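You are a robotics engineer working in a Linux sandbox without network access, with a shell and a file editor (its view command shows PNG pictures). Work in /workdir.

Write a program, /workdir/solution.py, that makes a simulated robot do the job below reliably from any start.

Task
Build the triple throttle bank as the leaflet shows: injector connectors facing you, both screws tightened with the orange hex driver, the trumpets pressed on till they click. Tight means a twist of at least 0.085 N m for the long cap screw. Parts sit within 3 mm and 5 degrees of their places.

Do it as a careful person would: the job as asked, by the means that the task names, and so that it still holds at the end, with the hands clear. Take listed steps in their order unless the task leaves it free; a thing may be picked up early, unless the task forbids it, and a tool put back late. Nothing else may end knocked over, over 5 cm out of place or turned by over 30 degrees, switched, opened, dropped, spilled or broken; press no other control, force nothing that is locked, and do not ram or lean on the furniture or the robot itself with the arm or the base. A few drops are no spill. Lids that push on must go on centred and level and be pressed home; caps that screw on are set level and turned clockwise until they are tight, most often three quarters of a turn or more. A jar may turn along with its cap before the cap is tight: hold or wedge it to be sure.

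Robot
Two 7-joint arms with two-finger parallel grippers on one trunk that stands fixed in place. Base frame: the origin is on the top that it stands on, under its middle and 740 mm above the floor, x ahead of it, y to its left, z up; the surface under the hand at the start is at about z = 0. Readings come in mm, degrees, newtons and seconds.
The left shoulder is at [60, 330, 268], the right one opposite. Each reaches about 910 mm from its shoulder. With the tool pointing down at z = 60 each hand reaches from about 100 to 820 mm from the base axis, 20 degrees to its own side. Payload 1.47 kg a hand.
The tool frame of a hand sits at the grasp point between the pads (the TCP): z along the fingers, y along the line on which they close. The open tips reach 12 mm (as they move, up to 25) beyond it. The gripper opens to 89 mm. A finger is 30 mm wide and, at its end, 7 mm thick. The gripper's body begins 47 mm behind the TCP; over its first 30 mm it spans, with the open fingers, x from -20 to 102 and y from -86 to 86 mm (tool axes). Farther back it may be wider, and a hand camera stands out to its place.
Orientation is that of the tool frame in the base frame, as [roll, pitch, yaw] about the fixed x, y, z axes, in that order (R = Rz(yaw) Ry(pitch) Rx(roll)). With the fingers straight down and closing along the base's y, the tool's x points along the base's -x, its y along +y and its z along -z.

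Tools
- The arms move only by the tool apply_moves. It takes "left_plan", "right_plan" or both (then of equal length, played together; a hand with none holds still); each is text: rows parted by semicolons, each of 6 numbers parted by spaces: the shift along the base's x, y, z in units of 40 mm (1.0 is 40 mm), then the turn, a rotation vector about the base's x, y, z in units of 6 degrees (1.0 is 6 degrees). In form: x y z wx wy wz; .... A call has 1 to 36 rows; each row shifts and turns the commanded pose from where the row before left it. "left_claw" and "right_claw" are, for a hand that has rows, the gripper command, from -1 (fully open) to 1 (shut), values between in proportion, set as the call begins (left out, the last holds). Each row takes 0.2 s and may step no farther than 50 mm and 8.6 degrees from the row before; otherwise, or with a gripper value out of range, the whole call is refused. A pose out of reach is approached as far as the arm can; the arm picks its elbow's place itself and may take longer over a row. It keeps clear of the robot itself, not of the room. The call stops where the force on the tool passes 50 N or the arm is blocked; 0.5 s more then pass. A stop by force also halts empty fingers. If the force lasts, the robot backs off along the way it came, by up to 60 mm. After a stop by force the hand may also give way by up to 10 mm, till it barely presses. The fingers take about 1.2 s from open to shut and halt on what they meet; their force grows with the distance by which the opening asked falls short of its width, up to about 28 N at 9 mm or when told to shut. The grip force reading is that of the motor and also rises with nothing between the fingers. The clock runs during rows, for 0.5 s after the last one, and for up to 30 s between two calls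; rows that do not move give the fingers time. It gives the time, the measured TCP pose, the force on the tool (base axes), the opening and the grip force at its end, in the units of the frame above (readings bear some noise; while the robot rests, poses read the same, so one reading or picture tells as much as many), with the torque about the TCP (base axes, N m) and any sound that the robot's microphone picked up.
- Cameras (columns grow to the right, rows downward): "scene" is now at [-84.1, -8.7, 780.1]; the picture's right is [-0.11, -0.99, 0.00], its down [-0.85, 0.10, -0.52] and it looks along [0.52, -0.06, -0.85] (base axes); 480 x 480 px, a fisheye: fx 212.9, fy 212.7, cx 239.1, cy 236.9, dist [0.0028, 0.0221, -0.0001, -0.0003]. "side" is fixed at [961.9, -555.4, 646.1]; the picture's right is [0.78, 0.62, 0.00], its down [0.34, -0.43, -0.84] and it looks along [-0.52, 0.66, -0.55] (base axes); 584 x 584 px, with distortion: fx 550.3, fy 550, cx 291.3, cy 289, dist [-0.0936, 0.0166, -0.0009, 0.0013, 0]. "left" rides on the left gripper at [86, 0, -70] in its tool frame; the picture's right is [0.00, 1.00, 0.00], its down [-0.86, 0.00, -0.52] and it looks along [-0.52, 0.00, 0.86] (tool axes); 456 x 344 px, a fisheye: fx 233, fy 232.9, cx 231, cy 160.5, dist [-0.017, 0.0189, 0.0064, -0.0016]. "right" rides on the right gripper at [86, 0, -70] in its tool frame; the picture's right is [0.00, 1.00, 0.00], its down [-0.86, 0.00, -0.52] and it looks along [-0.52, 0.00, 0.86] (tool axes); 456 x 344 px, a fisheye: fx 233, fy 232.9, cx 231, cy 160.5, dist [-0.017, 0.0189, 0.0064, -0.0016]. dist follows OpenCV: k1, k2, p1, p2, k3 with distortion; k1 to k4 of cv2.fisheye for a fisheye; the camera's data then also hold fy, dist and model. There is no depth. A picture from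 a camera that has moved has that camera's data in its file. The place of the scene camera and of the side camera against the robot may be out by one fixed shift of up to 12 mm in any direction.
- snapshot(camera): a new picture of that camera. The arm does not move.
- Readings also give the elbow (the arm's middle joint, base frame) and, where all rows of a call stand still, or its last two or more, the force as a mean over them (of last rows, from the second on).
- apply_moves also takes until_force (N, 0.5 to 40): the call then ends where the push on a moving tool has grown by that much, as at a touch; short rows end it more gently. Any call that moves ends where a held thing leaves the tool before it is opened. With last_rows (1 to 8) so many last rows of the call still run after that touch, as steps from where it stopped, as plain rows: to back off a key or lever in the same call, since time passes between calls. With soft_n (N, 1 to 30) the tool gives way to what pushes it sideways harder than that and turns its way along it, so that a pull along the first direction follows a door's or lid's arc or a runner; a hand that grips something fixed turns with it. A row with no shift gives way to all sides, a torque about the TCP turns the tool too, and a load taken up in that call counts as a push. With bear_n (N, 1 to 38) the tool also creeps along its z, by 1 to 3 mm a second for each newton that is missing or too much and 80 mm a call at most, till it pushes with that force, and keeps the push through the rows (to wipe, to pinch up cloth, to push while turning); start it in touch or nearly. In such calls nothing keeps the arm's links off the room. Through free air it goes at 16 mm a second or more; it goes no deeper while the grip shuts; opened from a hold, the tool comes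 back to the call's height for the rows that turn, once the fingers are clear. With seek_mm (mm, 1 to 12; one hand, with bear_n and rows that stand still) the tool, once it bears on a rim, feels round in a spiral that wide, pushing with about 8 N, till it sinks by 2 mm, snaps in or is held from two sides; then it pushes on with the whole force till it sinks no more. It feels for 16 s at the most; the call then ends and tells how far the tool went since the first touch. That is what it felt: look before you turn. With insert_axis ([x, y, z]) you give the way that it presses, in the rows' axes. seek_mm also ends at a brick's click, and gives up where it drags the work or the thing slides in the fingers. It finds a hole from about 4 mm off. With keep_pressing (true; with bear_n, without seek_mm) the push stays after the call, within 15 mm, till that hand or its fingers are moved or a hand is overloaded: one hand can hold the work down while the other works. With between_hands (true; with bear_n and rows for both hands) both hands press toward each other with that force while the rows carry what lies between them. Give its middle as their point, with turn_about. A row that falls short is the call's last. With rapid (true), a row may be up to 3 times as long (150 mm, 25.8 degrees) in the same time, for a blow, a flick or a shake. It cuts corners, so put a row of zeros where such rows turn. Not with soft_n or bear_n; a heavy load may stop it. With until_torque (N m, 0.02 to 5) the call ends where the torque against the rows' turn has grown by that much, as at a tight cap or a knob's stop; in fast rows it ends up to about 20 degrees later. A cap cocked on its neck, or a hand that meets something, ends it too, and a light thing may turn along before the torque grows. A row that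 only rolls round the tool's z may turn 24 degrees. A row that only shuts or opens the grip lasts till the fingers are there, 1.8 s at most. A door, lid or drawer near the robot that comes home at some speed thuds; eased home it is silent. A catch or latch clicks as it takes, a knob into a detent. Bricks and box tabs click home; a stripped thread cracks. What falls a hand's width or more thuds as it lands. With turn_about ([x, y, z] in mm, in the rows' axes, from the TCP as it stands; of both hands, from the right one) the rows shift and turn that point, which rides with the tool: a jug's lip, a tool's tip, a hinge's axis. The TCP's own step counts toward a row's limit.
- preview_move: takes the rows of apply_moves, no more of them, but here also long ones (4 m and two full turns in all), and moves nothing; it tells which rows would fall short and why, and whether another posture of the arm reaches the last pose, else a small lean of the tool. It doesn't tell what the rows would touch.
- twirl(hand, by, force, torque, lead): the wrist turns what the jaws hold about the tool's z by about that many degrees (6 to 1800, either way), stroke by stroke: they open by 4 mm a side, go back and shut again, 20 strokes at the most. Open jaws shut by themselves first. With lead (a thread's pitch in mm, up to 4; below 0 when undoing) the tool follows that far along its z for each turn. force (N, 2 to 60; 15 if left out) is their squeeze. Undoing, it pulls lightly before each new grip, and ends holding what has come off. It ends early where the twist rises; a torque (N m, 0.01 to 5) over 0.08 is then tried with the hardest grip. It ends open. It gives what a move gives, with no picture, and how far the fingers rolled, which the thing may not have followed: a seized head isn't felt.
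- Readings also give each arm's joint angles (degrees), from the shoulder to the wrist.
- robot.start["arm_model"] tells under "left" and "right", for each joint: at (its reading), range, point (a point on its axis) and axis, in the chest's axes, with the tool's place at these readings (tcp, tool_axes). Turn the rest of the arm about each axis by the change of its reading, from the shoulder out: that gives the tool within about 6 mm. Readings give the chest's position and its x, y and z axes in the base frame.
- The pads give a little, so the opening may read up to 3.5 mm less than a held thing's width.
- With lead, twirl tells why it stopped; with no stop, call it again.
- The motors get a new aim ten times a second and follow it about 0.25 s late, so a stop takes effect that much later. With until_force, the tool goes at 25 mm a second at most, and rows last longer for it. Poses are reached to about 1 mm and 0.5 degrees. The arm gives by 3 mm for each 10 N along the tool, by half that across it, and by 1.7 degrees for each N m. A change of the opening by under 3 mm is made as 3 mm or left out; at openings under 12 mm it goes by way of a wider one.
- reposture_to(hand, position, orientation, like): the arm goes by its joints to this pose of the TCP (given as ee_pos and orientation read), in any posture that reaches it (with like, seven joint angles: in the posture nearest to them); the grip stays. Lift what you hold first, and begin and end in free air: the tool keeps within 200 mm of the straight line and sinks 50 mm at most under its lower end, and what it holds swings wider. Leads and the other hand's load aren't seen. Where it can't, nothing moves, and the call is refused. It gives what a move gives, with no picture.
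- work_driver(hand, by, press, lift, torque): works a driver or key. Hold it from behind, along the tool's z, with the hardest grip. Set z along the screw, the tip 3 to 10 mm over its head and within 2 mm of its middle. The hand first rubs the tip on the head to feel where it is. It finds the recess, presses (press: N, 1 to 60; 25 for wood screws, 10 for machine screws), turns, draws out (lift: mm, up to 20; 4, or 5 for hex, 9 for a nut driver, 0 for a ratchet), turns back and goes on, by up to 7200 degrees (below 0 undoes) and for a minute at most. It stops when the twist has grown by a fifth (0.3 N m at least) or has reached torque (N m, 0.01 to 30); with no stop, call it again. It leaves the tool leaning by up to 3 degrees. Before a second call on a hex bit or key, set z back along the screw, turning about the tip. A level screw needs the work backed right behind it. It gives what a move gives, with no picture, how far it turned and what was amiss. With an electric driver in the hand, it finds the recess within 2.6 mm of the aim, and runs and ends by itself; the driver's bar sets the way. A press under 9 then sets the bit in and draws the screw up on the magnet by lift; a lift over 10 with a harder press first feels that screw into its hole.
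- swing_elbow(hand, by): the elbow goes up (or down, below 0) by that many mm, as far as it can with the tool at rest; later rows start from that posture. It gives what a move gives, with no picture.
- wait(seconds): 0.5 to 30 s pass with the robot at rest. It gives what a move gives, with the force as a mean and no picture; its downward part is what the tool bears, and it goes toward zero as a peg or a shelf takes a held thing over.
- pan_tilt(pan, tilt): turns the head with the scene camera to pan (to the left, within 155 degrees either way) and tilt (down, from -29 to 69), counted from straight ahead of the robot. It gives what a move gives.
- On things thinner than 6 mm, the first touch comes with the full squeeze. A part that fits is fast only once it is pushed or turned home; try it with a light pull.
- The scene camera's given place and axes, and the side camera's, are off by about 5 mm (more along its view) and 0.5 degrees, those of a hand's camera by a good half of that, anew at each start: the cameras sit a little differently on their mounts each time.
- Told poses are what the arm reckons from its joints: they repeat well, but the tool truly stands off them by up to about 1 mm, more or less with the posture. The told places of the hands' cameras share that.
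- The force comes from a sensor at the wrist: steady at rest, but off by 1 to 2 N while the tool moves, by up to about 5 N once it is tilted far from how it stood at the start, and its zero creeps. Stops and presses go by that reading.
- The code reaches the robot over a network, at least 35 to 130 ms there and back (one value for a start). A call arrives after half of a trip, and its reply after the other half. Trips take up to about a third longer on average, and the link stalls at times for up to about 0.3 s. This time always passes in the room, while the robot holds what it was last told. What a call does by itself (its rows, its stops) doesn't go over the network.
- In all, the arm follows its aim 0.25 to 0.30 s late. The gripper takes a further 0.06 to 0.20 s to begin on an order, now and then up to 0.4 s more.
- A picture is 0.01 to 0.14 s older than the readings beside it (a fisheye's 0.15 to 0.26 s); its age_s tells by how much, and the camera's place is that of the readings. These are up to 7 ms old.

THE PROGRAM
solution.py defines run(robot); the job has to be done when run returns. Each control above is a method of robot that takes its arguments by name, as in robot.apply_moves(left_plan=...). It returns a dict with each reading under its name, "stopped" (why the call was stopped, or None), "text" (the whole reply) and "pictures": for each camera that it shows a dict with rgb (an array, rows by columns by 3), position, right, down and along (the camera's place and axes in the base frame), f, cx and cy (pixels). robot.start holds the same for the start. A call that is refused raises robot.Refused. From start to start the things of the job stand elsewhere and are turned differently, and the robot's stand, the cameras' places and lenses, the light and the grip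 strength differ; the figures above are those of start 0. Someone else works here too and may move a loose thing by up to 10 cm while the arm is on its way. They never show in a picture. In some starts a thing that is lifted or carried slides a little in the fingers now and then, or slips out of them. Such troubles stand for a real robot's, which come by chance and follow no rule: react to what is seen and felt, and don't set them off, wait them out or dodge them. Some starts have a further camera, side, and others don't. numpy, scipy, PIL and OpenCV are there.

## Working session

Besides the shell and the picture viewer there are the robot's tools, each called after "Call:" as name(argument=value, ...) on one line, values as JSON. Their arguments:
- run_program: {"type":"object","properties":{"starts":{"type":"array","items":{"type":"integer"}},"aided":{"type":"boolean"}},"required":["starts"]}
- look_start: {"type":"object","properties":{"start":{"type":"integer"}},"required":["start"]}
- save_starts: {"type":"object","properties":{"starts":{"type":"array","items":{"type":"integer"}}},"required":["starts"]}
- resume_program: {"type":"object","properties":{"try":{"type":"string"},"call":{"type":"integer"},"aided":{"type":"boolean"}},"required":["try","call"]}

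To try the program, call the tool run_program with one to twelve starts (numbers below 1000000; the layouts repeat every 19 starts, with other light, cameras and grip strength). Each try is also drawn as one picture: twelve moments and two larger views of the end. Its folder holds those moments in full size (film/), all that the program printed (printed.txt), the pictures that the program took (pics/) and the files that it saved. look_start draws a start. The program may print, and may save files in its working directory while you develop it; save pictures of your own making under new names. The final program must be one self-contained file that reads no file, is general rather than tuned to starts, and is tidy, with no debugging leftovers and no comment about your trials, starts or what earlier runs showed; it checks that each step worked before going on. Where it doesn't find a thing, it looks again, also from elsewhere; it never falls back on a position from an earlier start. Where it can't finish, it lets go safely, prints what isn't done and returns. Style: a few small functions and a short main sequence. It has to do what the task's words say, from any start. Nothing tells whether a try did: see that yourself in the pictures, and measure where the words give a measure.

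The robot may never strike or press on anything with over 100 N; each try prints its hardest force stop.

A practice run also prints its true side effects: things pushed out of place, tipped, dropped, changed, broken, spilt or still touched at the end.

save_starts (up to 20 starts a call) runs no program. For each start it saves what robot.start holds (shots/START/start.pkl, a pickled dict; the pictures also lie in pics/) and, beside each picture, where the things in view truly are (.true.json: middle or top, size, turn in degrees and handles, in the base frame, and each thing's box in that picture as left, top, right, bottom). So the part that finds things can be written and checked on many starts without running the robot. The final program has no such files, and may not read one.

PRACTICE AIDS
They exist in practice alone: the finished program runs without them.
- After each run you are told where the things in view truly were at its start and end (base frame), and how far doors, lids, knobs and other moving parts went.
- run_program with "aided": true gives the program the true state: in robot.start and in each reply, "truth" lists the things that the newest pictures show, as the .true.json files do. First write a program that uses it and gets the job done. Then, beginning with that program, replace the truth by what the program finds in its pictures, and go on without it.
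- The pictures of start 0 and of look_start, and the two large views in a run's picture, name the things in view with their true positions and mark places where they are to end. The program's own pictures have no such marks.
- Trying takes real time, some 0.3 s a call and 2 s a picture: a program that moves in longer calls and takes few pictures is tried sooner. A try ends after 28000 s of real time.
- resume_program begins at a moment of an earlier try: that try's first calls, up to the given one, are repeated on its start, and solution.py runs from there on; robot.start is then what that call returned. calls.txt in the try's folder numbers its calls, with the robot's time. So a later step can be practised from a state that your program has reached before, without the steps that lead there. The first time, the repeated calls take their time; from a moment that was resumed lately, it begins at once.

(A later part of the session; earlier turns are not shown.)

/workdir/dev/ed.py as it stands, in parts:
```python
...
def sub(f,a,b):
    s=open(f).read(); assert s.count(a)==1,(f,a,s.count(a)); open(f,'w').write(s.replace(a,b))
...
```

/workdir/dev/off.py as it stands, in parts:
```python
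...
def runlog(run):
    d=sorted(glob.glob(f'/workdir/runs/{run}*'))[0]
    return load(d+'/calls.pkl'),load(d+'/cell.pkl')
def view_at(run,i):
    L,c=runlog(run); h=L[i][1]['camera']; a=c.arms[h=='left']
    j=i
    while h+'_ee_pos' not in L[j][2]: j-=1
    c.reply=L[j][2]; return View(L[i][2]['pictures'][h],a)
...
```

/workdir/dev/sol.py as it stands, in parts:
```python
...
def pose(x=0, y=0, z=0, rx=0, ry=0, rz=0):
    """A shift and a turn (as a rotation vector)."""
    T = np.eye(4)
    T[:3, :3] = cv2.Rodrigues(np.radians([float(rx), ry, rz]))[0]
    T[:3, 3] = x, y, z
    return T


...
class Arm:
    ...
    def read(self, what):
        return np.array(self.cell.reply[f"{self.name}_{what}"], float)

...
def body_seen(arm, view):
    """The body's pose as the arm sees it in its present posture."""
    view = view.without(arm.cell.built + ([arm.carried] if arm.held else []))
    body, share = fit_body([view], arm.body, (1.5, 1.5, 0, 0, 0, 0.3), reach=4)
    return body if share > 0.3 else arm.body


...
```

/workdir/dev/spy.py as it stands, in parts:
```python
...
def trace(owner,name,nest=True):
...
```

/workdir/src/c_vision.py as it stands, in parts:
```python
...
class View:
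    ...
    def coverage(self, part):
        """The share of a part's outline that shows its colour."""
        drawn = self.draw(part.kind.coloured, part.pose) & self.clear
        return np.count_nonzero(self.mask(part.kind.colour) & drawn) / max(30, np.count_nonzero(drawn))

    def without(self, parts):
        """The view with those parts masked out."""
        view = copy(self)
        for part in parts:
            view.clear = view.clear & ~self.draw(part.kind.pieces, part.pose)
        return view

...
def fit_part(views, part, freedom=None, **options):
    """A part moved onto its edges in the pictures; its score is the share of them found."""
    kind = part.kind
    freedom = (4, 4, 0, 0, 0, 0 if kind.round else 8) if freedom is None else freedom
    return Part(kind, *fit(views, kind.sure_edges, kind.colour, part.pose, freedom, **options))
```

```bash
cd /workdir && cat src/g_handling.py src/h_steps.py
```

```text
# ---------------------------------------------------------------- taking and setting down

CLEAR_HEIGHT = 85  # finger tips at this height pass over all loose parts but the driver
TAKE_GAP, RELEASE_GAP = 12, 9  # how much wider than a part the fingers open
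PECKS = [(0, 0)] + [p[:2] for r, n in ((0.8, 6), (1.6, 10), (2.5, 14)) for p in circle(r, 0, n=n)]


def roomiest(arm, options, width=None):
    """Of (cost, tool pose) options, one that the arm reaches from above with room round the hand."""
    rooms = [min(arm.hand_room(T, width), 10) for _, T in options]
    for room, (cost, T) in sorted(zip(rooms, options), key=lambda o: o[1][0] - o[0]):
        if (room > 1 and all(arm.hand_room(raised(T, z), width) > min(room, 6) - 1 for z in (40, 80))
                and all(arm.posture(raised(T, z)) is not None for z in (0, 80))):
            return T
    return None


def grasps(kind):
    """Ways to take a kind of part, as (turn, lean, shift on the pads): the wanted ones, then makeshifts.

    A fallen part is taken aslant from its top end, so that a quarter turn of the hand stands it up.
    """
    if kind is not kind.standing:
        return ([(0, 38, 15), (180, -52, -15)],
                [(yaw, lean, 15 * np.sign(lean)) for yaw in (0, 180) for lean in (0, 12, -12, 24, -24)])
    yaws = kind.grip.yaws if kind in (RAIL, DRIVER) else ANY_YAW
    leaning = [(yaw, lean, shift + 8 * np.sign(lean))
               for yaw, lean, shift in product(yaws, (0, 10, 20, 30, -15), kind.grip.shifts)]
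    return (list(product(kind.grip.yaws, [0], kind.grip.shifts)),
            [way for way in leaning if abs(way[2]) < 10 or kind is RAIL])


def best_grasp(arm, part, ways):
    """The best tool pose for taking a part; one that has failed comes last."""
    grip, options = part.kind.grip, []
    for yaw, lean, shift in ways:
        T = down(0, 0, 0, heading(part.pose) + yaw, lean)
        T = pose(*(apply(part.pose, (0, 0, grip.tips)) - apply(T, (shift, 0, reach_of_tips(grip.width))))) @ T
        failed = any(norm(place(T) - place(old)) < 20 and norm(turn_between(T, old)) < 25
                     for old in arm.cell.tried)
        awkward = abs(wrap(heading(T) - arm.azimuth(T))) / 40 + abs(wrap(yaw)) / 60
        options.append((awkward + abs(lean) / 4 + abs(shift) ** 0.5 + 20 * failed, T))
    arm.cell.update_obstacles(without=part)
    tool = roomiest(arm, options, grip.width + TAKE_GAP)
    arm.cell.update_obstacles()
    return tool


def plan_grasp(arm, part):
    """A tool pose for taking a part, in the part's frame, and whether the part can be mounted from it."""
    for makeshift, ways in enumerate(grasps(part.kind)):
        if (tool := best_grasp(arm, part, ways)) is not None:
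            return inv(part.pose) @ tool, not makeshift and part.kind is part.kind.standing
    raise Trouble(f"the {part.kind.name} at {place(part.pose)[:2].round()} cannot be reached")


def above(part, hold, by):
    """The tool pose of a grasp, raised till the finger tips are that far over the part."""
    return raised(part.pose @ hold, part.kind.height - part.kind.grip.tips + by)


def sight(arm, part):
    """Looks for a part where it was last seen; gives it as it is now, or None."""
    top, kind = apply(part.pose, (0, 0, part.kind.height)), part.kind.standing
    views = [arm.view_pose(top, arm.azimuth(part.pose) + yaw, 220, lean)
             for lean in (0, 12, 24, 36) for yaw in (0, -30, 30)]
    with suppress(StopIteration):
        arm.travel(next(T for T in views if arm.hand_room(T) > 15 and arm.posture(T) is not None))
    view = arm.look()
    arm.cell.forget(part)
    arm.cell.note(view, kind)
    near = [p for p in arm.cell.parts if p.kind.standing is kind and norm(place(p.pose) - place(part.pose)) < 40]
    return arm.cell.renew(near[0], fit_part([view], near[0])) if near else None


def close_in(arm, part, hold):
    """Brings the open hand over a part, looking as it comes; gives the part, or None if it is gone."""
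    arm.grip(part.kind.grip.width + TAKE_GAP)
    for go, by in ((arm.travel, max(30, CLEAR_HEIGHT - part.kind.height)), (arm.settle, 10)):
        go(above(part, hold, by))
        view = arm.look()
        seen = fit_part([view], part, reach=5)
        if seen.score < 0.4:
            arm.cell.forget(part)
            arm.cell.note(view)
            return None
        part = arm.cell.renew(part, seen)
    return part


def fills_hand(arm, kind):
    """Whether the opening suits a kind of part; a soft one gives in the grip."""
    return abs(arm.width - kind.grip.width) < (9 if kind.grip.squeeze else 3.5)


def take(arm, part, hold):
    """Grips a part, notes how it sits in the hand and lifts it."""
    arm.cell.tried.append(part.pose @ hold)
    arm.settle(above(part, hold, 10))
    arm.settle(part.pose @ hold)
    arm.grip(part.kind.grip.squeeze)
    if not fills_hand(arm, part.kind):
        arm.grip(part.kind.grip.width + TAKE_GAP)
        raise Trouble(f"the {part.kind.name} was missed")
    arm.cell.tried.pop()
    arm.cell.forget(part)
    arm.cell.holder = part.pose if part.kind.sunk else arm.cell.holder
    arm.held = Part(part.kind, inv(arm.tool) @ fit_part([arm.look()], part, reach=4).pose)
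    arm.rise(10, 4)
    arm.rise(70)


def check_hold(arm):
    """Looks whether the held part is still there, and allows for any sliding; gives the picture."""
    view, (kind, T, _) = arm.look(), arm.carried
    if not fills_hand(arm, kind) or kind.grip.squeeze and view.coverage(arm.carried) < 0.2:
        arm.held = None
        raise Dropped(f"the {kind.name} slipped out of the fingers")
    pads = view.tool @ pose(*apply(arm.held.pose, (0, 0, kind.grip.tips + 6)))
    if kind is DRIVER:
        for _ in range(2):
            T, _ = fit([view], kind.edges, kind.colour, T, (0, 0, 6, 0, 0, 0), pads, 12)
            T, _ = fit([view], BIT.edges, BIT.colour, T, (0, 0, 0, 1, 3, 0), pads, 8)
    else:
        seen, share = fit([view], kind.edges, kind.colour, T, (0.3, 0.3, 6, 0, 6 * kind.tall, 0), pads, 12)
        T = seen if share > 0.5 and norm(place(seen) - place(T)) > 2.2 else T
    arm.held = Part(kind, inv(view.tool) @ T)
    return view


def feel_in(arm, tool, depth, spare, force=6):
    """Lowers the held part into a hole, trying round about, till it is within spare of the tool pose."""
    hover = depth + 4
    for shift in PECKS:
        arm.settle(raised(pose(*shift) @ tool, hover))
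        arm.lower(hover + 2, force, 1.5)
        short = arm.tool[2, 3] - tool[2, 3]
        if short < spare:
            return
        hover = max(depth, short) + 3
        arm.rise(hover - short, 5)
    raise Trouble(f"the {arm.held.kind.name} does not go in")


def let_go(arm, lift):
    width, arm.held = arm.held.kind.grip.width, None
    arm.grip(width + RELEASE_GAP)
    arm.rise(lift, 10)


def as_it_rests(held):
    """A held part as a standing one, if the hand can stand it up."""
    upright = Part(held.kind.standing, held.pose @ held.kind.frame)
    return upright if slant(upright.pose) < 58 else held


def resting_place(arm):
    """The held part as it may rest in its holder, or else on a free spot of the bench, easy to take."""
    kind, hold, _ = as_it_rests(arm.held)
    spots = [arm.cell.holder] if kind.sunk else arm.cell.free_spots(arm)
    options = [(rank / 8 + abs(yaw) / 20, spot @ pose(rz=yaw) @ inv(hold))
               for rank, spot in enumerate(spots) for yaw in ANY_YAW]
    tool = roomiest(arm, [(cost + abs(heading(T)) / 30, T) for cost, T in options],
                    arm.width + RELEASE_GAP if kind.sunk else None)
    if tool is None:
        raise Trouble(f"there is no room to set the {kind.name} down")
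    return Part(kind, tool @ hold)


def put_back(arm):
    part = resting_place(arm)
    arm.travel(raised(part.pose @ inv(as_it_rests(arm.held).pose), 80))
    check_hold(arm)
    tool = part.pose @ inv(as_it_rests(arm.held).pose)
    if part.kind.sunk:
        feel_in(arm, tool, part.kind.sunk, 7)
    elif not arm.move(raised(tool, 14), 5, until_force=5):
        arm.lower(20, 3, 1)
    let_go(arm, CLEAR_HEIGHT)
    arm.cell.parts.append(part)
    arm.cell.update_obstacles()


def pick_up(cell, kind):
    """Gets a part of a kind into a hand; tells whether it can be mounted as it is held."""
    for _ in range(6):
        part = cell.find(kind)
        arm = cell.arm_for(cell.holder if kind.sunk and part.kind is not kind else part.pose)
        if part.kind is SCREW or (part := sight(arm, part)):
            hold, final = plan_grasp(arm, part)
            if part := close_in(arm, part, hold):
                take(arm, part, hold)
                return final
    raise Trouble(f"no {kind.name} could be picked up")


def fetch(cell, kind):
    """Takes a part, setting it down and taking it anew till it can be mounted; gives the arm."""
    for _ in range(5):
        if pick_up(cell, kind):
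            return cell.arm
        put_back(cell.arm)
    raise Trouble(f"the {kind.name} cannot be got upright into the hand")


# ---------------------------------------------------------------- the leaflet's steps

TWIST = 0.17  # N m, twice what the screws need


def body_seen(arm, view):
    """The body's pose as the arm sees it in its present posture."""
    view = view.without(arm.cell.built + ([arm.carried] if arm.held else []))
    body, share = fit_body([view], arm.body, (1.5, 1.5, 0, 0, 0, 0.3), reach=4)
    return body if share > 0.3 else arm.body


def offer(arm, home, depth):
    """Holds the part over its place on the body; gives the tool pose that would bring it home."""
    kind = arm.held.kind
    yaws = [0] if kind in (INJECTOR, RAIL) else ANY_YAW
    tools = [arm.body @ home @ pose(rz=yaw) @ inv(arm.held.pose) for yaw in yaws]
    tool = roomiest(arm, [(abs(heading(T)) / 30, T) for T in tools], kind.grip.width + RELEASE_GAP)
    if tool is None:
        raise Trouble(f"there is no room to mount the {kind.name}")
    goal = inv(arm.body) @ tool @ arm.held.pose
    arm.travel(raised(tool, depth + 40))
    arm.move(raised(tool, depth + 18), 5, until_force=8)
    view = check_hold(arm)
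    if slant(arm.held.pose) > 3:
        raise Trouble(f"the {kind.name} has slid askew in the fingers")
    return body_seen(arm, view) @ goal @ inv(arm.held.pose)


def reach_for(cell, tips, width):
    """Brings the tips of the empty hand, at an opening, to a point on the body; gives the arm."""
    arm, local = cell.arm, raised(down(*tips), reach_of_tips(width))
    arm.grip(width)
    arm.travel(raised(arm.body @ local, 50))
    tool = body_seen(arm, arm.look()) @ local
    arm.settle(raised(tool, 20))
    arm.settle(tool)
    return arm


def seen_at(arm, kind, home):
    """Looks at a part in its place on the body; gives its pose against that place."""
    view = arm.look()
    place_seen = body_seen(arm, view) @ home
    view = view.without([p for p in arm.cell.built if p.kind is RAIL and kind is INJECTOR])
    seen = fit_part([view], Part(kind, place_seen), (0.7, 0.7, 3, 0, 0, 0 if kind.round else 9), reach=5)
    if seen.score < 0.3 or view.coverage(seen) < 0.2:
        raise Trouble(f"the {kind.name} is not in its place")
    return inv(place_seen) @ seen.pose


def fit_loosely(cell, kind, home, depth, spare=5):
    """Mounts a part as far as it sinks into its place by itself."""
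    arm = fetch(cell, kind)
    with suppress(Dropped):  # it may have dropped into its place
        feel_in(arm, offer(arm, home, depth), depth, spare)
        let_go(arm, 40)
    seen_at(arm, kind, home)
    cell.add(Part(kind, arm.body @ home))


def fit_seal(cell, at):
    fit_loosely(cell, SEAL, pose(*at, 48), 3, 6)


def press_seal(cell, at):
    """Pushes a seal home in the full grip, since finger tips would sink into the rubber."""
    for force in (28, 36):
        arm = reach_for(cell, (*at, 53.5), 31)
        arm.grip(0)
        arm.push(force)
        arm.grip(31)
        arm.rise(40)
        if seen_at(arm, SEAL, pose(*at, 45))[2, 3] < 0.7:
            return
    raise Trouble("the seal does not go home")


def make_room(cell, _):
    """Takes the rail away from the body's front, where the parts to come would hem it in."""
    if within(cell.body, place(cell.find(RAIL).pose), 105, 200):
        put_back(fetch(cell, RAIL))


def fit_injector(cell, at):
    fit_loosely(cell, INJECTOR, pose(*at, 35), 22)


def fit_spacer(cell, at):
    fit_loosely(cell, SPACER, pose(*at, 60), 6, 2.4)


def fit_rail(cell, at):
    fit_loosely(cell, RAIL, pose(*at, 90), 13)


def fit_screw(cell, at):
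    fit_loosely(cell, SCREW, pose(*at, 56.5), 38.5)


def upright(arm, tool):
    """The upright tool pose that has the driver's tip where the given one has it."""
    T = down(0, 0, 0, heading(tool))
    return pose(*(place(tool @ arm.held.pose) - place(T @ arm.held.pose))) @ T


def drive(arm):
    """Works the driver till it stops; tells whether its tip is then where a screwed-down head has it."""
    for _ in range(8):
        if arm.cell.call("work_driver", hand=arm.name, by=3600, press=10, lift=5, torque=TWIST - 0.03):
            return 93 < arm.carried.pose[2, 3] < 100
        arm.move(upright(arm, arm.tool))
    return False


def twist(arm):
    """Turns the driver on by small steps till the wrist feels the wanted twist; gives the twist."""
    arm.rise(-2)
    for _ in range(8):
        arm.move(arm.tool @ pose(rz=3))
        felt = arm.read("wrist_torque")[2]
        if felt > TWIST:
            break
    arm.move(arm.tool @ pose(rz=-2))
    return felt


def tighten(cell, at):
    arm = cell.arm if cell.arm.held else fetch(cell, DRIVER)
    for _ in range(3):
        tool = offer(arm, pose(*at, 107.5), 52)  # at that height the bit shows against the rail
        arm.settle(raised(upright(arm, tool), 4))
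        tight = drive(arm) and twist(arm) > TWIST
        arm.rise(15, 3)
        arm.rise(35)
        if tight:
            return
    raise Trouble("the screw is not tight")


def return_driver(cell, _):
    for _ in range(4):
        if cell.arm.held:
            put_back(cell.arm)
        if cell.find(DRIVER).kind is DRIVER:
            return
        pick_up(cell, DRIVER)
    raise Trouble("the driver is not back in its stand")


def face_connector(cell, at):
    """Sets an injector's connector straight between the fingers."""
    arm = reach_for(cell, (at[0] + 29, at[1], 73), 26)
    arm.grip(10)
    pinched = 12 < arm.width < 14.5
    arm.grip(26)
    arm.rise(60)
    if not pinched or abs(heading(seen_at(arm, INJECTOR, pose(*at, 35)))) > 7:
        raise Trouble("the connector does not face the front")


def fit_trumpet(cell, at):
    cell.sounds = ""
    fit_loosely(cell, TRUMPET, pose(*at, 76), 7.5, 2.5)


def press_trumpet(cell, at):
    """Presses on a trumpet's rim with the finger tips till it clicks."""
    arm = reach_for(cell, (*at, 126), 37)
    for force in (24, 32, 40):
        if "snap" not in cell.sounds:
            arm.push(force)
    arm.rise(30)
    if "snap" not in cell.sounds:
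        raise Trouble("the trumpet did not click")
    seen_at(arm, TRUMPET, pose(*at, 75))


# ---------------------------------------------------------------- the job

STEPS = [("looking over the bench", [None], [lambda cell, _: cell.survey()]),
         ("the seals", SEATS, [fit_seal, press_seal]),
         ("making room round the rail", [None], [make_room]),
         ("the injectors", SEATS, [fit_injector]),
         ("the spacers", POSTS, [fit_spacer]),
         ("the rail", [(0, 0)], [fit_rail]),
         ("putting the screws in", POSTS, [fit_screw]),
         ("tightening the screws", POSTS, [tighten]),
         ("putting the driver back", [None], [return_driver]),
         ("setting the connectors straight", SEATS, [face_connector]),
         ("the trumpets", BORES, [fit_trumpet, press_trumpet])]


def recover(cell, _=None):
    """Lifts the hands clear and puts back what they hold."""
    for arm in cell.arms:
        if arm.tool[2, 3] < (260 if arm.held or arm.hand_room(arm.tool) < 8 else 70):
            arm.rise(60, 10)
        if arm.held:
            put_back(arm)


def withdraw(cell, _):
    recover(cell)
    for arm in cell.arms:
        arm.park()


def persist(cell, step, at, tries=10):
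    """Does a step, starting it afresh after any trouble; tells whether it worked."""
    for attempt in range(tries):
        try:
            if attempt:
                recover(cell)
            step(cell, at)
            return True
        except Trouble as trouble:
            print(f"Trouble: {trouble}.")
    return False


def run(robot):
    cell = Cell(robot)
    for done, (_, places, steps) in enumerate(STEPS):
        if not all(persist(cell, step, at) for at in places for step in steps):
            print("Not done:", ", ".join(words for words, *_ in STEPS[done:]))
            break
    persist(cell, withdraw, None)
```

```bash
cd /workdir && cat dev/wrapper.py dev/spy.py dev/off.py dev/dry.py dev/ed.py dev/tr.sh dev/build.py dev/rec.py
```

```text
import sys; sys.path.insert(0,'/workdir/dev')
import sol, spy
def run(robot): spy.guarded(spy.install(robot), sol.run)
"""Debug tracing by monkeypatching."""
import sol, numpy as np, functools, traceback, pickle
from sol import *
from rec import Rec
np.set_printoptions(precision=1,suppress=True,linewidth=170)
LOG=open('trace.txt','w'); DEPTH=[0]; CELL_=[None]
def P(*a): print('  '*DEPTH[0]+' '.join(str(x) for x in a),file=LOG,flush=True)
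def fmt(v):
    if isinstance(v,sol.Part): return f'{v.kind.name}{fmt(v.pose)} s{v.score:.2f}'
    if isinstance(v,np.ndarray) and v.shape==(4,4):
        tilt=np.degrees(np.arccos(min(1,abs(v[2,2]))))
        return f'[{v[0,3]:.1f} {v[1,3]:.1f} {v[2,3]:.1f} h{heading(v):.1f}'+(f' t{tilt:.1f}]' if tilt>0.3 else ']')
    if isinstance(v,(sol.Arm,sol.Kind)): return v.name
    if isinstance(v,(sol.Cell,sol.View)): return ''
    if isinstance(v,(tuple,list)): return '('+' '.join(fmt(x) for x in v)+')'
    if isinstance(v,float): return f'{v:.2f}'
    return str(v)
def trace(owner,name,nest=True):
    f=getattr(owner,name)
    @functools.wraps(f)
    def g(*a,**k):
        if nest: P('>',name,*[fmt(x) for x in a]); DEPTH[0]+=1
        try: r=f(*a,**k)
        except Trouble as e: P('!',name,e); raise
        finally:
            if nest: DEPTH[0]-=1
        if nest:
            if r is not None: P('<',name,fmt(r))
        else: P('=',name,*[fmt(x) for x in a[:2]],'->',fmt(r))
        return r
    setattr(owner,name,g)
SKIP=('left','right','chest','head','text','truth','pictures','clock','arm_model','stops so far','stopped in')
def install(robot,names=()):
    rec=Rec(robot); old=sol.Cell.call
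    def call(s,control,**k):
        CELL_[0]=s
        try: r=old(s,control,**k)
        except Trouble as e: P('REFUSED',control,k,e); raise
        if control=='wait': return r
        h=k.get('hand') or ('left' if 'left_plan' in k else 'right'); a=s.arms[h=='left']; R=s.reply
        extra={x:v for x,v in R.items() if not x.startswith(SKIP) and v is not None}
        opt={x:v for x,v in k.items() if not x.endswith('plan') and x not in('hand','position','orientation','like')}
        P(f'#{len(rec.log)-1} {R["clock"]:.0f}s',control[:5],h[0],fmt(a.tool),'F',a.read('contact_force'),'w',a.width,opt or '',extra or '')
        return r
    sol.Cell.call=call
    oldlook=sol.Arm.look
    def look(s):
        v=oldlook(s); T=rec.log[-1][2].get('truth') or []
        near=[t for t in T if np.hypot(*(np.array(t['centre'][:2])-place(s.tool)[:2]))<45]
        if s.held:
            k=s.held.kind.standing; C=s.carried.pose@s.held.kind.frame; mid=apply(C,{'injector':(7,0,34),'rail':(11,11.5,16)}.get(k.name,(0,0,k.height/2)))
            c=[t for t in T if t['name'].endswith(k.name)]
            if c:
                t=min(c,key=lambda t:norm(t['centre']-mid))
                P(f'#{len(rec.log)-1} HELD',k.name,'err(tool)',(t['centre']-mid)@s.tool[:3,:3],'tilt',t['tilt'],'dyaw',round(wrap(t['yaw']-90-heading(C))) if not k.round else '','w',s.width)
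                return v
        near=[t for t in near if np.hypot(*(np.array(t['centre'][:2])-place(s.tool)[:2]))<30]
        P(f'#{len(rec.log)-1} look',*[f"TRUE {t['name'].split()[-1]} {t['centre']} y{t['yaw']} t{t['tilt']}" for t in near])
        return v
    sol.Arm.look=look
    for n in ('fit_part','fit_body'): trace(sol,n,False)
    oldfit=sol.fit
    def fit(views,e,colour,T,fr,axes=None,reach=6,lens=0):
        r=oldfit(views,e,colour,T,fr,axes,reach,lens)
        if reach==12 or colour=='black': P('SLIDE',colour,(place(r[0])-place(T))@views[0].tool[:3,:3],f'tilt {turn_between(T,r[0])@views[0].tool[:3,1]:.1f} s{r[1]:.2f}')
        return r
    sol.fit=fit
    sol.print=lambda *a: (P('PRINT',*a),print(*a))
    for n in ('plan_grasp','resting_place','fetch','sight','close_in','take','put_back','check_hold','recover','offer','feel_in','press_seal','press_trumpet','let_go','seen_at','twist','face_connector','make_room',*names):
        if hasattr(sol,n): trace(sol,n)
    if hasattr(sol,'STEPS'): sol.STEPS[:]=[(w,p,[getattr(sol,f.__name__,f) for f in fs]) for w,p,fs in sol.STEPS]
    return rec
def guarded(rec,fn):
    try: fn(rec)
    except Exception: P(traceback.format_exc()); print(traceback.format_exc()[-200:])
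    finally:
        rec.save()
        c=CELL_[0]
        if c:
            c.robot=None; pickle.dump(c,open('cell.pkl','wb'))
def resumed(robot,run):
    import glob
    c=pickle.load(open(sorted(glob.glob(f'/workdir/runs/{run}*'))[0]+'/cell.pkl','rb'))
    c.robot=robot; c.reply=robot.start; c.sounds=''
    K={k.name:k for b in vars(sol).values() if isinstance(b,sol.Kind) for k in [b,*b.fallen]}
    fix=lambda p: p and p._replace(kind=K[p.kind.name])
    c.holder=getattr(c,'holder',None)
    c.parts=[fix(p) for p in c.parts]; c.built=[fix(p) for p in c.built]
    for a in c.arms: a.held=fix(a.held)
    c.update_obstacles(); return c
import sys,pickle; sys.path.insert(0,'/workdir/dev')
import build
from sol import *
from mont import mont
from lay import things
np.set_printoptions(precision=1,suppress=True,linewidth=170)
def load(f): return pickle.load(open(f,'rb'))
class FakeArm:
    def __init__(s): s.lens_fix=np.eye(4)
def views(f):
    arms={'left':FakeArm(),'right':FakeArm()}; out=[]
    for d in load(f):
        h=d['cam']
        if h not in arms: continue
        a=arms[h]; a.tool=pose(*d[h+'_pos']); a.tool[:3,:3]=d[h+'_R']; a.width=d[h+'_w']
        v=View(d,a); v.tag=d['tag']; v.hand=h; out.append(v)
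    return out
def show(v,pts=None,scale=4,gain=1.5,pad=14,box=None):
    im=cv2.resize(np.clip(v.rgb*gain,0,255).astype(np.uint8),None,fx=scale,fy=scale,interpolation=cv2.INTER_CUBIC)
    if pts is not None and len(pts):
        uv=v.project(pts)
        for u,w in (uv+.5)*scale-.5: cv2.circle(im,(int(round(u)),int(round(w))),1,(255,255,0),-1)
        if box is None: box=np.r_[np.maximum(uv.min(0)-pad,0),uv.max(0)+pad].astype(int)
    if box is not None and len(box): im=im[box[1]*scale:box[3]*scale,box[0]*scale:box[2]*scale]
    return im
from rec import Replay,Done
import sol
def replay(run,fn=None,stop=None):
    r=Replay(f'/workdir/runs/{run}/calls.pkl',stop); V=[]; c=Cell(r); old=Arm.look
    def look(s):
        v=old(s); v.i=r.i; v.hand=s.name; V.append(v); return v
    Arm.look=look
    try: (fn or Cell.survey)(c)
    except Done: pass
    finally: Arm.look=old
    return c,V
def closeups(f):
    out={}
    for name,p,h,tool,pic,fix in load(f):
        a=FakeArm(); a.lens_fix=fix; a.tool=tool; a.width=88.7
        out.setdefault(name,(p,[]))[1].append(View(pic,a))
    return out
import glob,functools
@functools.lru_cache(4)
def runlog(run):
    d=sorted(glob.glob(f'/workdir/runs/{run}*'))[0]
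    return load(d+'/calls.pkl'),load(d+'/cell.pkl')
def view_at(run,i):
    L,c=runlog(run); h=L[i][1]['camera']; a=c.arms[h=='left']
    j=i
    while h+'_ee_pos' not in L[j][2]: j-=1
    c.reply=L[j][2]; return View(L[i][2]['pictures'][h],a)
def truth_at(run,i,name,near=None):
    L,c=runlog(run); v=view_at(run,i); near=place(v.tool)[:2] if near is None else near
    return min([t for t in L[i][2]['truth'] if name in t['name']],key=lambda t:norm(np.array(t['centre'][:2])-near))
def overlay(v,p,scale=5,**k): return show(v,apply(p.pose,p.kind.edges(v,p.pose).mean(1)),scale,**k)
def cell_at(run,i=None):
    L,c=runlog(run); K={k.name:k for k in vars(sol).values() if isinstance(k,Kind)}
    fix=lambda p: p and p._replace(kind=K[p.kind.name])
    c.parts=[fix(p) for p in c.parts]; c.built=[fix(p) for p in c.built]
    for a in c.arms: a.held=fix(a.held)
    if i: c.reply=L[i][2]
    c.update_obstacles(); return c
"""Kinematic dry run: no pictures, perfect knowledge; reports planning troubles and least gaps."""
import sys; sys.path.insert(0,'/workdir/dev')
from reach import *
class Fake:
    class Refused(Exception): pass
    def __init__(s,c): s.c=c; s.r=dict(c.reply,stopped=None); c.robot=s; s.min=dict(link=(99,0),j6=(99,0)); s.tag=''; s.n=0
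    def set(s,a,q):
        T=a.joints(q)[0]; s.r=dict(s.r); s.r[a.name+'_joint angles']=q; s.r[a.name+'_ee_pos']=place(T)
        s.r[a.name+'_orientation']=Rotation.from_matrix(T[:3,:3]).as_euler('xyz',degrees=True)
        for k,v in (('link',a.link_room(q)),('j6',abs(q[5]))): s.min[k]=min(s.min[k],(round(v),s.tag))
    def reposture_to(s,hand,like,**k): s.n+=1; s.set(s.c.arms[hand=='left'],np.array(like)); return s.r
    def wait(s,**k): return s.r
    def apply_moves(s,**k):
        a=s.c.arms['left_plan' in k]; s.r=dict(s.r)
        if a.name+'_claw' in k:
            w=44.5*(1-k[a.name+'_claw']); s.r[a.name+'_width']=w if w>0 else s.width; return s.r
        d=np.array([[float(x) for x in r.split()] for r in k[a.name+'_plan'].split(';')]).sum(0)
        G=pose(*(place(a.tool)+40*d[:3]),*6*d[3:]); G[:3,:3]=G[:3,:3]@a.tool[:3,:3]; q=a.read('joint angles')
        for _ in range(40):
            T,p,ax=a.joints(q); e=np.r_[(place(G)-place(T))/5,turn_between(T,G)]
            if abs(e).max()<0.01: break
            J=np.c_[np.radians(np.cross(ax,place(T)-p))/5,ax].T; st=np.linalg.pinv(J)@e; q=q+st*min(1,4/abs(st).max()); q[3]=min(q[3],175)
        if abs(e).max()>0.3: print('   SHORT',s.tag,e)
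        s.set(a,q); return s.r
class V:
    def __init__(s,a): s.tool=a.tool
sol.Arm.look=lambda a: V(a)
sol.fit_part=lambda views,part,*a,**k: part
sol.body_seen=lambda arm,view: arm.body
sol.check_hold=lambda arm: V(arm)
sol.seen_at=lambda arm,kind,home: pose(z=-1)
sol.feel_in=lambda arm,tool,*a: (arm.move(tool))
sol.Arm.push=lambda a,f: setattr(a.cell,'sounds','snap')
sol.Arm.lower=lambda a,*k: a.rise(-14)
sol.drive=lambda a: True; sol.twist=lambda a: 1
sol.face_connector=lambda cell,at: (reach_for(cell,(at[0]+29,at[1],73),26).rise(60))
sol.STEPS[:]=[(w,p,[getattr(sol,f.__name__,f) for f in fs]) for w,p,fs in sol.STEPS[1:]]
_forget=sol.Cell.forget; _take=sol.take
def forget(c,p): c.last=p; _forget(c,p)
sol.Cell.forget=forget
sol.Cell.note=lambda c,v,w=None: (c.parts.append(c.last._replace(score=1)),c.update_obstacles())
def take(arm,part,hold):
    R=arm.cell.robot; R.width=part.kind.grip.width; R.tag=f'{part.kind.name}{place(part.pose)[:2].astype(int)}h{heading(part.pose):.0f}l{slant(part.pose@hold):.0f}'; R.takes.append(R.tag); _take(arm,part,hold)
sol.take=take
sol.Cell.searches=lambda c,k: iter([None])
def fresh(s):
    c=cell_of(s); R=Fake(c); R.takes=[]; c.reply=R.r
    for a in c.arms: R.set(a,a.posture(down(420,470*a.side,320)))
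    c.reply=R.r; return c,R
def jitter(c,rng,by):
    for i,p in enumerate(c.parts):
        if p.kind.sunk: continue
        for _ in range(50):
            T=pose(*rng.uniform(-by,by,2))@p.pose@pose(rz=rng.uniform(-180,180)*(1 if p.kind is not RAIL else 0.1))
            c.update_obstacles(without=p); P=apply(T,p.kind.corners)
            low=c.obstacles[c.obstacles[:,2]<60]
            if min(norm(low[:,:2]-q[:2],axis=1).min() for q in P[::7])>14 and not c.taken(P,10).any() and norm(abs(place(T))[:2]-(60,330))>140 and abs(T[1,3])<580 and T[0,3]<650:
                c.parts[i]=p._replace(pose=T); break
    c.update_obstacles()
def go(c,R,label):
    try:
        for w,places,steps in sol.STEPS:
            for at in places:
                for st in steps: R.tag=st.__name__; st(c,at)
        sol.withdraw(c,None); res='ok'
    except Trouble as e: res=f'!!! {R.tag}: {e}'
    print(label,res,R.min,'takes',len(R.takes),flush=True)
if __name__=='__main__':
    by=float(sys.argv[1])
    for s in map(int,sys.argv[2:]) if sys.argv[2:] else range(19):
        c,R=fresh(s%19)
        if by: jitter(c,np.random.default_rng(s),by)
        go(c,R,s)
A,B,C,D,E,F,G,H=['/workdir/src/'+n+'.py' for n in 'a_geometry b_things c_vision d_search e_arm f_cell g_handling h_steps'.split()]
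def sub(f,a,b):
    s=open(f).read(); assert s.count(a)==1,(f,a,s.count(a)); open(f,'w').write(s.replace(a,b))
def span(f,a,b,new):
    s=open(f).read(); i=s.index(a); j=s.index(b,i) if b else len(s); open(f,'w').write(s[:i]+new+s[j:])
#!/bin/bash
# usage: tr.sh run pattern-from nlines [cols]
d=$(ls -d /workdir/runs/${1}* | head -1); sed -n "/$2/,\$p" $d/trace.txt | head -${3:-80} | sed "s/{'until_force': \([0-9]*\)}/uf\1/; s/{'[a-z]*_claw': \(.\{3,4\}\)[0-9]*}/claw\1/; s/'stopped': .stopped in row \([0-9]*\) ([a-z]* hand): the force on the tool changed by as much.*tool got./TOUCH r\1/; s/'stopped': .stopped in row \([0-9]*\) ([a-z]* hand): the force on the tool passed its limit at \([0-9]*\) N.*measured one./SPIKE \2 r\1/; s/ apply / /; s/^ *//" | cut -c1-${4:-190}
import glob
open('/workdir/dev/sol.py','w').write(''.join(open(f).read() for f in sorted(glob.glob('/workdir/src/*.py'))).rstrip()+'\n')
"""Recording proxy for development."""
import pickle,sys
class Rec:
    def __init__(s,robot): s._r=robot; s.start=robot.start; s.Refused=robot.Refused; s.log=[('start',{},robot.start)]; s.truth=robot.start.get('truth')
    def __getattr__(s,name):
        f=getattr(s._r,name)
        def g(**k):
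            try: r=f(**k)
            except s.Refused as e: s.log.append((name,k,str(e))); raise
            s.log.append((name,k,dict(r))); return r
        return g
    def save(s): pickle.dump(s.log,open('calls.pkl','wb'))
class Refused(Exception): pass
class Done(BaseException): pass
class Replay:
    Refused=Refused
    def __init__(s,f,stop=None): s.log=pickle.load(open(f,'rb')); s.start=s.log[0][2]; s.i=0; s.stop=stop or len(s.log)-1
    def __getattr__(s,name):
        def g(**k):
            s.i+=1
            if s.i>s.stop: raise Done()
            n,kk,r=s.log[s.i]
            if n!=name: print('DIVERGED at',s.i,n,name); raise Done()
            if isinstance(r,str): raise Refused(r)
            return r
        return g
```

```bash
cd /workdir && grep -n "seen_at" -A4 runs/035_start1/trace.txt | head -80; cat dev/reach.py | head -50
```

```text
113:> seen_at right seal [0.0 -80.0 48.0 h0.0]
114-  #102 look TRUE seal [450.0, -106.0, 54.0] y-17.0 t1
115-  = fit_body () [450.6 -25.4 -0.0 h0.0] -> ([450.3 -25.2 0.0 h0.1] 0.79)
116-  = fit_part () seal[450.3 -105.2 48.0 h0.1] s1.00 -> seal[450.2 -105.8 46.8 h0.1] s1.00
117:< seen_at [-0.2 -0.6 -1.2 h-0.0]
118-> press_seal  (0 -80)
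119-  #103 124s apply r [450.5 -106.4 114.3 h-0.1] F [ 0.3 -0.3  0.3] w 31.2 {'right_claw': 0.3033707865168539} 
120-  #104 125s repos r [451.2 -105.9 128.4 h0.0] F [ 0.4 -0.4  0.3] w 31.2  
121-  #106 look TRUE seal [450.0, -106.0, 54.0] y-17.0 t1
--
133:  > seen_at right seal [0.0 -80.0 45.0 h0.0]
134-    #118 look TRUE seal [450.0, -105.0, 51.0] y-18.0 t1
135-    = fit_body () [450.6 -25.4 -0.0 h0.0] -> ([450.4 -25.3 0.0 h0.1] 0.89)
136-    = fit_part () seal[450.5 -105.3 45.0 h0.1] s1.00 -> seal[449.8 -105.2 44.0 h0.1] s0.96
137:  < seen_at [-0.7 0.1 -1.0 h0.0]
138-> fetch  seal
139-  > sight right seal[546.9 -150.3 0.0 h0.0] s0.67
140-    #119 143s repos r [547.9 -151.3 167.4 h15.0] F [ 0.4 -0.6  0.4] w 30.8  
141-    #121 look TRUE seal [546.0, -150.0, 6.0] y-165.0 t0
--
224:> seen_at right seal [0.0 0.0 48.0 h0.0]
225-  #174 look TRUE seal [451.0, -25.0, 53.0] y-179.0 t1
226-  = fit_body () [450.6 -25.4 -0.0 h0.0] -> ([450.7 -25.6 -0.0 h0.0] 0.80)
227-  = fit_part () seal[450.7 -25.6 48.0 h0.0] s1.00 -> seal[450.6 -25.1 45.9 h0.0] s1.00
228:< seen_at [-0.2 0.5 -2.1 h0.0]
229-> press_seal  (0 0)
230-  #175 205s apply r [450.7 -25.7 114.9 h-15.2] F [ 0.1 -0.4 -0.2] w 30.4 {'right_claw': 0.3033707865168539} 
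231-  #176 206s repos r [451.1 -26.4 128.0 h0.0] F [ 0.2 -0.4 -0.2] w 30.4  
232-  #178 look TRUE seal [451.0, -25.0, 53.0] y-179.0 t1
--
246:  > seen_at right seal [0.0 0.0 45.0 h0.0]
247-    #192 look TRUE seal [450.0, -25.0, 52.0] y-179.0 t5
248-    = fit_body () [450.6 -25.4 -0.0 h0.0] -> ([450.3 -25.5 0.0 h0.0] 0.86)
249-    = fit_part () seal[450.3 -25.5 45.0 h0.0] s1.00 -> seal[449.8 -25.8 44.8 h0.0] s1.00
250:  < seen_at [-0.5 -0.2 -0.2 h-0.0]
251-> fetch  seal
252-  > sight right seal[539.9 -134.7 0.0 h0.0] s0.51
253-    #193 226s repos r [540.7 -135.4 167.4 h15.2] F [ 0.1 -0.2  0.1] w 30.8  
254-    #195 look TRUE seal [540.0, -135.0, 6.0] y-127.0 t0
--
301:> seen_at right seal [0.0 80.0 48.0 h0.0]
302-  #229 look TRUE seal [450.0, 55.0, 54.0] y-141.0 t0
303-  = fit_body () [450.6 -25.4 -0.0 h0.0] -> ([450.6 -25.6 0.0 h0.1] 0.74)
304-  = fit_part () seal[450.4 54.4 48.0 h0.1] s1.00 -> seal[450.3 54.4 46.5 h0.1] s1.00
305:< seen_at [-0.1 0.0 -1.5 h0.0]
306-> press_seal  (0 80)
307-  #230 262s apply r [451.7 54.9 114.8 h0.0] F [ 0.1 -0.1 -0.1] w 30.8 {'right_claw': 0.3033707865168539} 
308-  #231 262s repos r [451.1 54.0 127.9 h0.0] F [ 0.3 -0.2 -0.1] w 30.8  
309-  #233 look TRUE seal [450.0, 55.0, 54.0] y-141.0 t0
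--
319:  > seen_at right seal [0.0 80.0 45.0 h0.0]
320-    #243 look TRUE seal [450.0, 55.0, 51.0] y-139.0 t1
321-    = fit_body () [450.6 -25.4 -0.0 h0.0] -> ([450.3 -25.5 0.0 h0.1] 0.80)
322-    = fit_part () seal[450.2 54.5 45.0 h0.1] s1.00 -> seal[449.5 54.6 44.4 h0.1] s1.00
323:  < seen_at [-0.6 0.1 -0.6 h0.0]
324-> make_room  None
325-  > fetch  rail
326-    #244 280s repos r [420.5 -470.7 320.0 h0.0] F [ 0.2 -0.4  0. ] w 30.8  
327-    > sight left rail[508.9 135.3 -0.0 h86.0] s0.56
--
415:> seen_at right injector [0.0 -80.0 35.0 h0.0]
416-  #308 look TRUE seal [450.0, -105.0, 51.0] y-18.0 t0 TRUE injector [457.0, -105.0, 69.0] y91.0 t0
417-  = fit_body () [450.6 -25.4 -0.0 h0.0] -> ([450.9 -25.5 -0.0 h0.0] 0.87)
418-  = fit_part () injector[450.9 -105.5 35.0 h0.0] s1.00 -> injector[451.0 -105.5 35.1 h-0.1] s0.79
419:< seen_at [0.1 -0.0 0.1 h-0.1]
420-> fetch  injector
421-  > sight right injector[355.2 -333.3 0.0 h86.0] s0.36
422-    #309 361s repos r [355.3 -333.8 223.7 h10.9] F [-0.1 -0.3  0.1] w 20.9  
423-    #311 look TRUE injector [353.0, -325.0, 34.0] y162.0 t0
--
475:> seen_at right injector [0.0 0.0 35.0 h0.0]
476-  #350 look TRUE seal [451.0, -25.0, 51.0] y-179.0 t2 TRUE injector [457.0, -25.0, 69.0] y89.0 t1
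477-  = fit_body () [450.6 -25.4 -0.0 h0.0] -> ([450.7 -25.6 -0.0 h0.1] 0.93)
478-  = fit_part () injector[450.7 -25.6 35.0 h0.1] s1.00 -> injector[451.4 -25.2 35.8 h-0.2] s0.82
479:< seen_at [0.8 0.4 0.8 h-0.3]
480-> fetch  injector
481-  > sight right injector[203.2 -346.8 0.0 h106.0] s0.30
482-    #351 408s repos r [209.2 -346.7 223.7 h1.0 t29.7] F [-0.5  0.3 -0.1] w 20.9  
483-    #353 look TRUE injector [199.0, -340.0, 34.0] y-175.0 t0
--
import sys; sys.path.insert(0,'/workdir/dev')
from off import *
import time
K={k.name:k for k in vars(sol).values() if isinstance(k,Kind)}
class R: pass
def part_of(t):
    n=t['name'].split()[-1]
    if n not in K: return None
    T=pose(*t['centre'][:2],4 if K[n].sunk else 0,rz=t['yaw']-90+(30 if n=='driver' else 0))
    return Part(K[n],T@pose(*{'injector':(-7,0),'rail':(-11,-11.5)}.get(n,(0,0))))
def cell_of(s):
    r=R(); r.start=load(f'/workdir/shots/{s}/start.pkl'); c=Cell(r); T=things(s)
    y0=[t for t in T if 'driver' in t['name']][0]['centre'][1]-350
    c.body=pose(450,y0); L=[t for t in T if 'leaflet' in t['name']][0]; c.leaflet=pose(*L['centre'][:2],rz=L['yaw']-90)
    c.fixtures=[Fixture(pose(450+x,y0+y,rz=90),np.array(sz)) for x,y,sz in ((120,350,(64,40)),(39,250,(106,44)),(-64,-299,(172,46)))]
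    c.parts=[p for p in map(part_of,T) if p]; c.update_obstacles()
    for a in c.arms: a.body=c.body
    return c
if __name__=='__main__':
  for s in range(19):
    c=cell_of(s); o=[]
    for k in (SEAL,INJECTOR,SPACER,RAIL,SCREW,DRIVER,TRUMPET):
        for p in [p for p in c.parts if p.kind is k]:
            a=c.arms[int(p.pose[1,3]>0)]
            try:
                T,f=plan_grasp(a,p); T=p.pose@T; c.update_obstacles(without=p); room=a.hand_room(T,k.grip.width+12); c.update_obstacles()
                if not f or room<5: o.append(f'{k.name}{place(p.pose)[:2].astype(int)} h{heading(T):.0f} l{slant(T):.0f} r{room:.0f}')
            except Trouble as e: o.append('!!!'+str(e))
        c.parts=[p for p in c.parts if p.kind is not k or k is DRIVER]; c.update_obstacles()
    print(s,'; '.join(o),flush=True)
```

```bash
cd /workdir/dev && cat > cov.py <<'EOF'
import sys,re; from off import *
K={k.name:k for b in vars(sol).values() if isinstance(b,Kind) for k in [b,*b.fallen]}
res={}
for run in sys.argv[1:]:
    L,c=runlog(run); lines=open(glob.glob(f'/workdir/runs/{run}')[0]+'/trace.txt').read().split('\n')
    c.built=[]; 
    for a in c.arms: a.held=None
    done=set()
    for n,l in enumerate(lines):
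        m=re.match(r'\s*> seen_at (\w+) (\w+) \[(\S+) (\S+) (\S+) ',l)
        if not m: continue
        i=int(re.search(r'#(\d+)',lines[n+1]).group(1)); kind=K[m.group(2)]; x,y,z=map(float,m.groups()[2:])
        v=view_at(run,i); arm=v.arm; B=body_seen(arm,v); done.add((kind.name,y))
        vv=v.without([Part(RAIL,B@pose(0,0,90))]) if kind is INJECTOR and ('rail',0) in done else v
        for yy in {'spacer':(-40,40),'screw':(-40,40),'rail':(0,)}.get(kind.name,(-80,0,80)):
            if yy!=y and (kind.name,yy) in done or abs(yy-y)>81: continue
            seen=fit_part([vv],Part(kind,B@pose(x,yy,z)),(0.7,0.7,3,0,0,0 if kind.round else 9),reach=5)
            res.setdefault((kind.name,'there' if yy==y else 'empty'),[]).append((round(float(seen.score),2),round(vv.coverage(seen),2)))
for k,v in sorted(res.items()): print(k,len(v),'score',min(a for a,b in v),max(a for a,b in v),'cov',min(b for a,b in v),max(b for a,b in v), v if k[1]=='empty' else '')
EOF
python3 cov.py 035_start1 035_start12 035_start16 035_start7 035_start2 035_start8
```

```text
('injector', 'empty') 8 score 0.0 0.22 cov 0.0 0.0 [(0.18, np.float64(0.0)), (0.0, np.float64(0.0)), (0.22, np.float64(0.0)), (0.15, np.float64(0.0)), (0.18, np.float64(0.0)), (0.17, np.float64(0.0)), (0.16, np.float64(0.0)), (0.19, np.float64(0.0))]
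('injector', 'there') 21 score 0.77 0.94 cov 0.66 0.76 
('rail', 'there') 3 score 0.66 0.71 cov 0.95 0.96 
('screw', 'empty') 3 score 0.38 0.5 cov 0.04 0.06 [(0.5, np.float64(0.04)), (0.38, np.float64(0.06)), (0.38, np.float64(0.06))]
('screw', 'there') 6 score 1.0 1.0 cov 0.34 0.43 
('seal', 'empty') 24 score 0.0 0.55 cov 0.0 0.0 [(0.16, np.float64(0.0)), (0.09, np.float64(0.0)), (0.1, np.float64(0.0)), (0.09, np.float64(0.0)), (0.36, np.float64(0.0)), (0.31, np.float64(0.0)), (0.28, np.float64(0.0)), (0.27, np.float64(0.0)), (0.25, np.float64(0.0)), (0.24, np.float64(0.0)), (0.09, np.float64(0.0)), (0.0, np.float64(0.0)), (0.04, np.float64(0.0)), (0.02, np.float64(0.0)), (0.12, np.float64(0.0)), (0.39, np.float64(0.0)), (0.35, np.float64(0.0)), (0.32, np.float64(0.0)), (0.25, np.float64(0.0)), (0.32, np.float64(0.0)), (0.51, np.float64(0.0)), (0.48, np.float64(0.0)), (0.41, np.float64(0.0)), (0.55, np.float64(0.0))]
('seal', 'there') 32 score 0.93 1.0 cov 0.84 0.92 
('spacer', 'empty') 4 score 0.28 0.36 cov 0.01 0.02 [(0.36, np.float64(0.02)), (0.31, np.float64(0.01)), (0.28, np.float64(0.01)), (0.31, np.float64(0.02))]
('spacer', 'there') 7 score 1.0 1.0 cov 0.82 0.85 
('trumpet', 'empty') 12 score 0.09 0.26 cov 0.0 0.0 [(0.23, np.float64(0.0)), (0.11, np.float64(0.0)), (0.21, np.float64(0.0)), (0.09, np.float64(0.0)), (0.22, np.float64(0.0)), (0.16, np.float64(0.0)), (0.11, np.float64(0.0)), (0.21, np.float64(0.0)), (0.18, np.float64(0.0)), (0.26, np.float64(0.0)), (0.26, np.float64(0.0)), (0.25, np.float64(0.0))]
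('trumpet', 'there') 18 score 0.95 1.0 cov 0.73 0.8 
```

```bash
cd /workdir/dev && python3 - <<'EOF'
from ed import *
sub('/workdir/dev/off.py',"L,c=runlog(run); K={k.name:k for k in vars(sol).values() if isinstance(k,Kind)}","L,c=runlog(run); K={k.name:k for b in vars(sol).values() if isinstance(b,Kind) for k in [b,*b.fallen]}")
EOF
python3 build.py && cp wrapper.py ../solution.py && (timeout 3000 python3 dry.py 30 $(seq 19 56) > /tmp/dry30.txt 2>&1 &) ; echo started
```

```text
started
```

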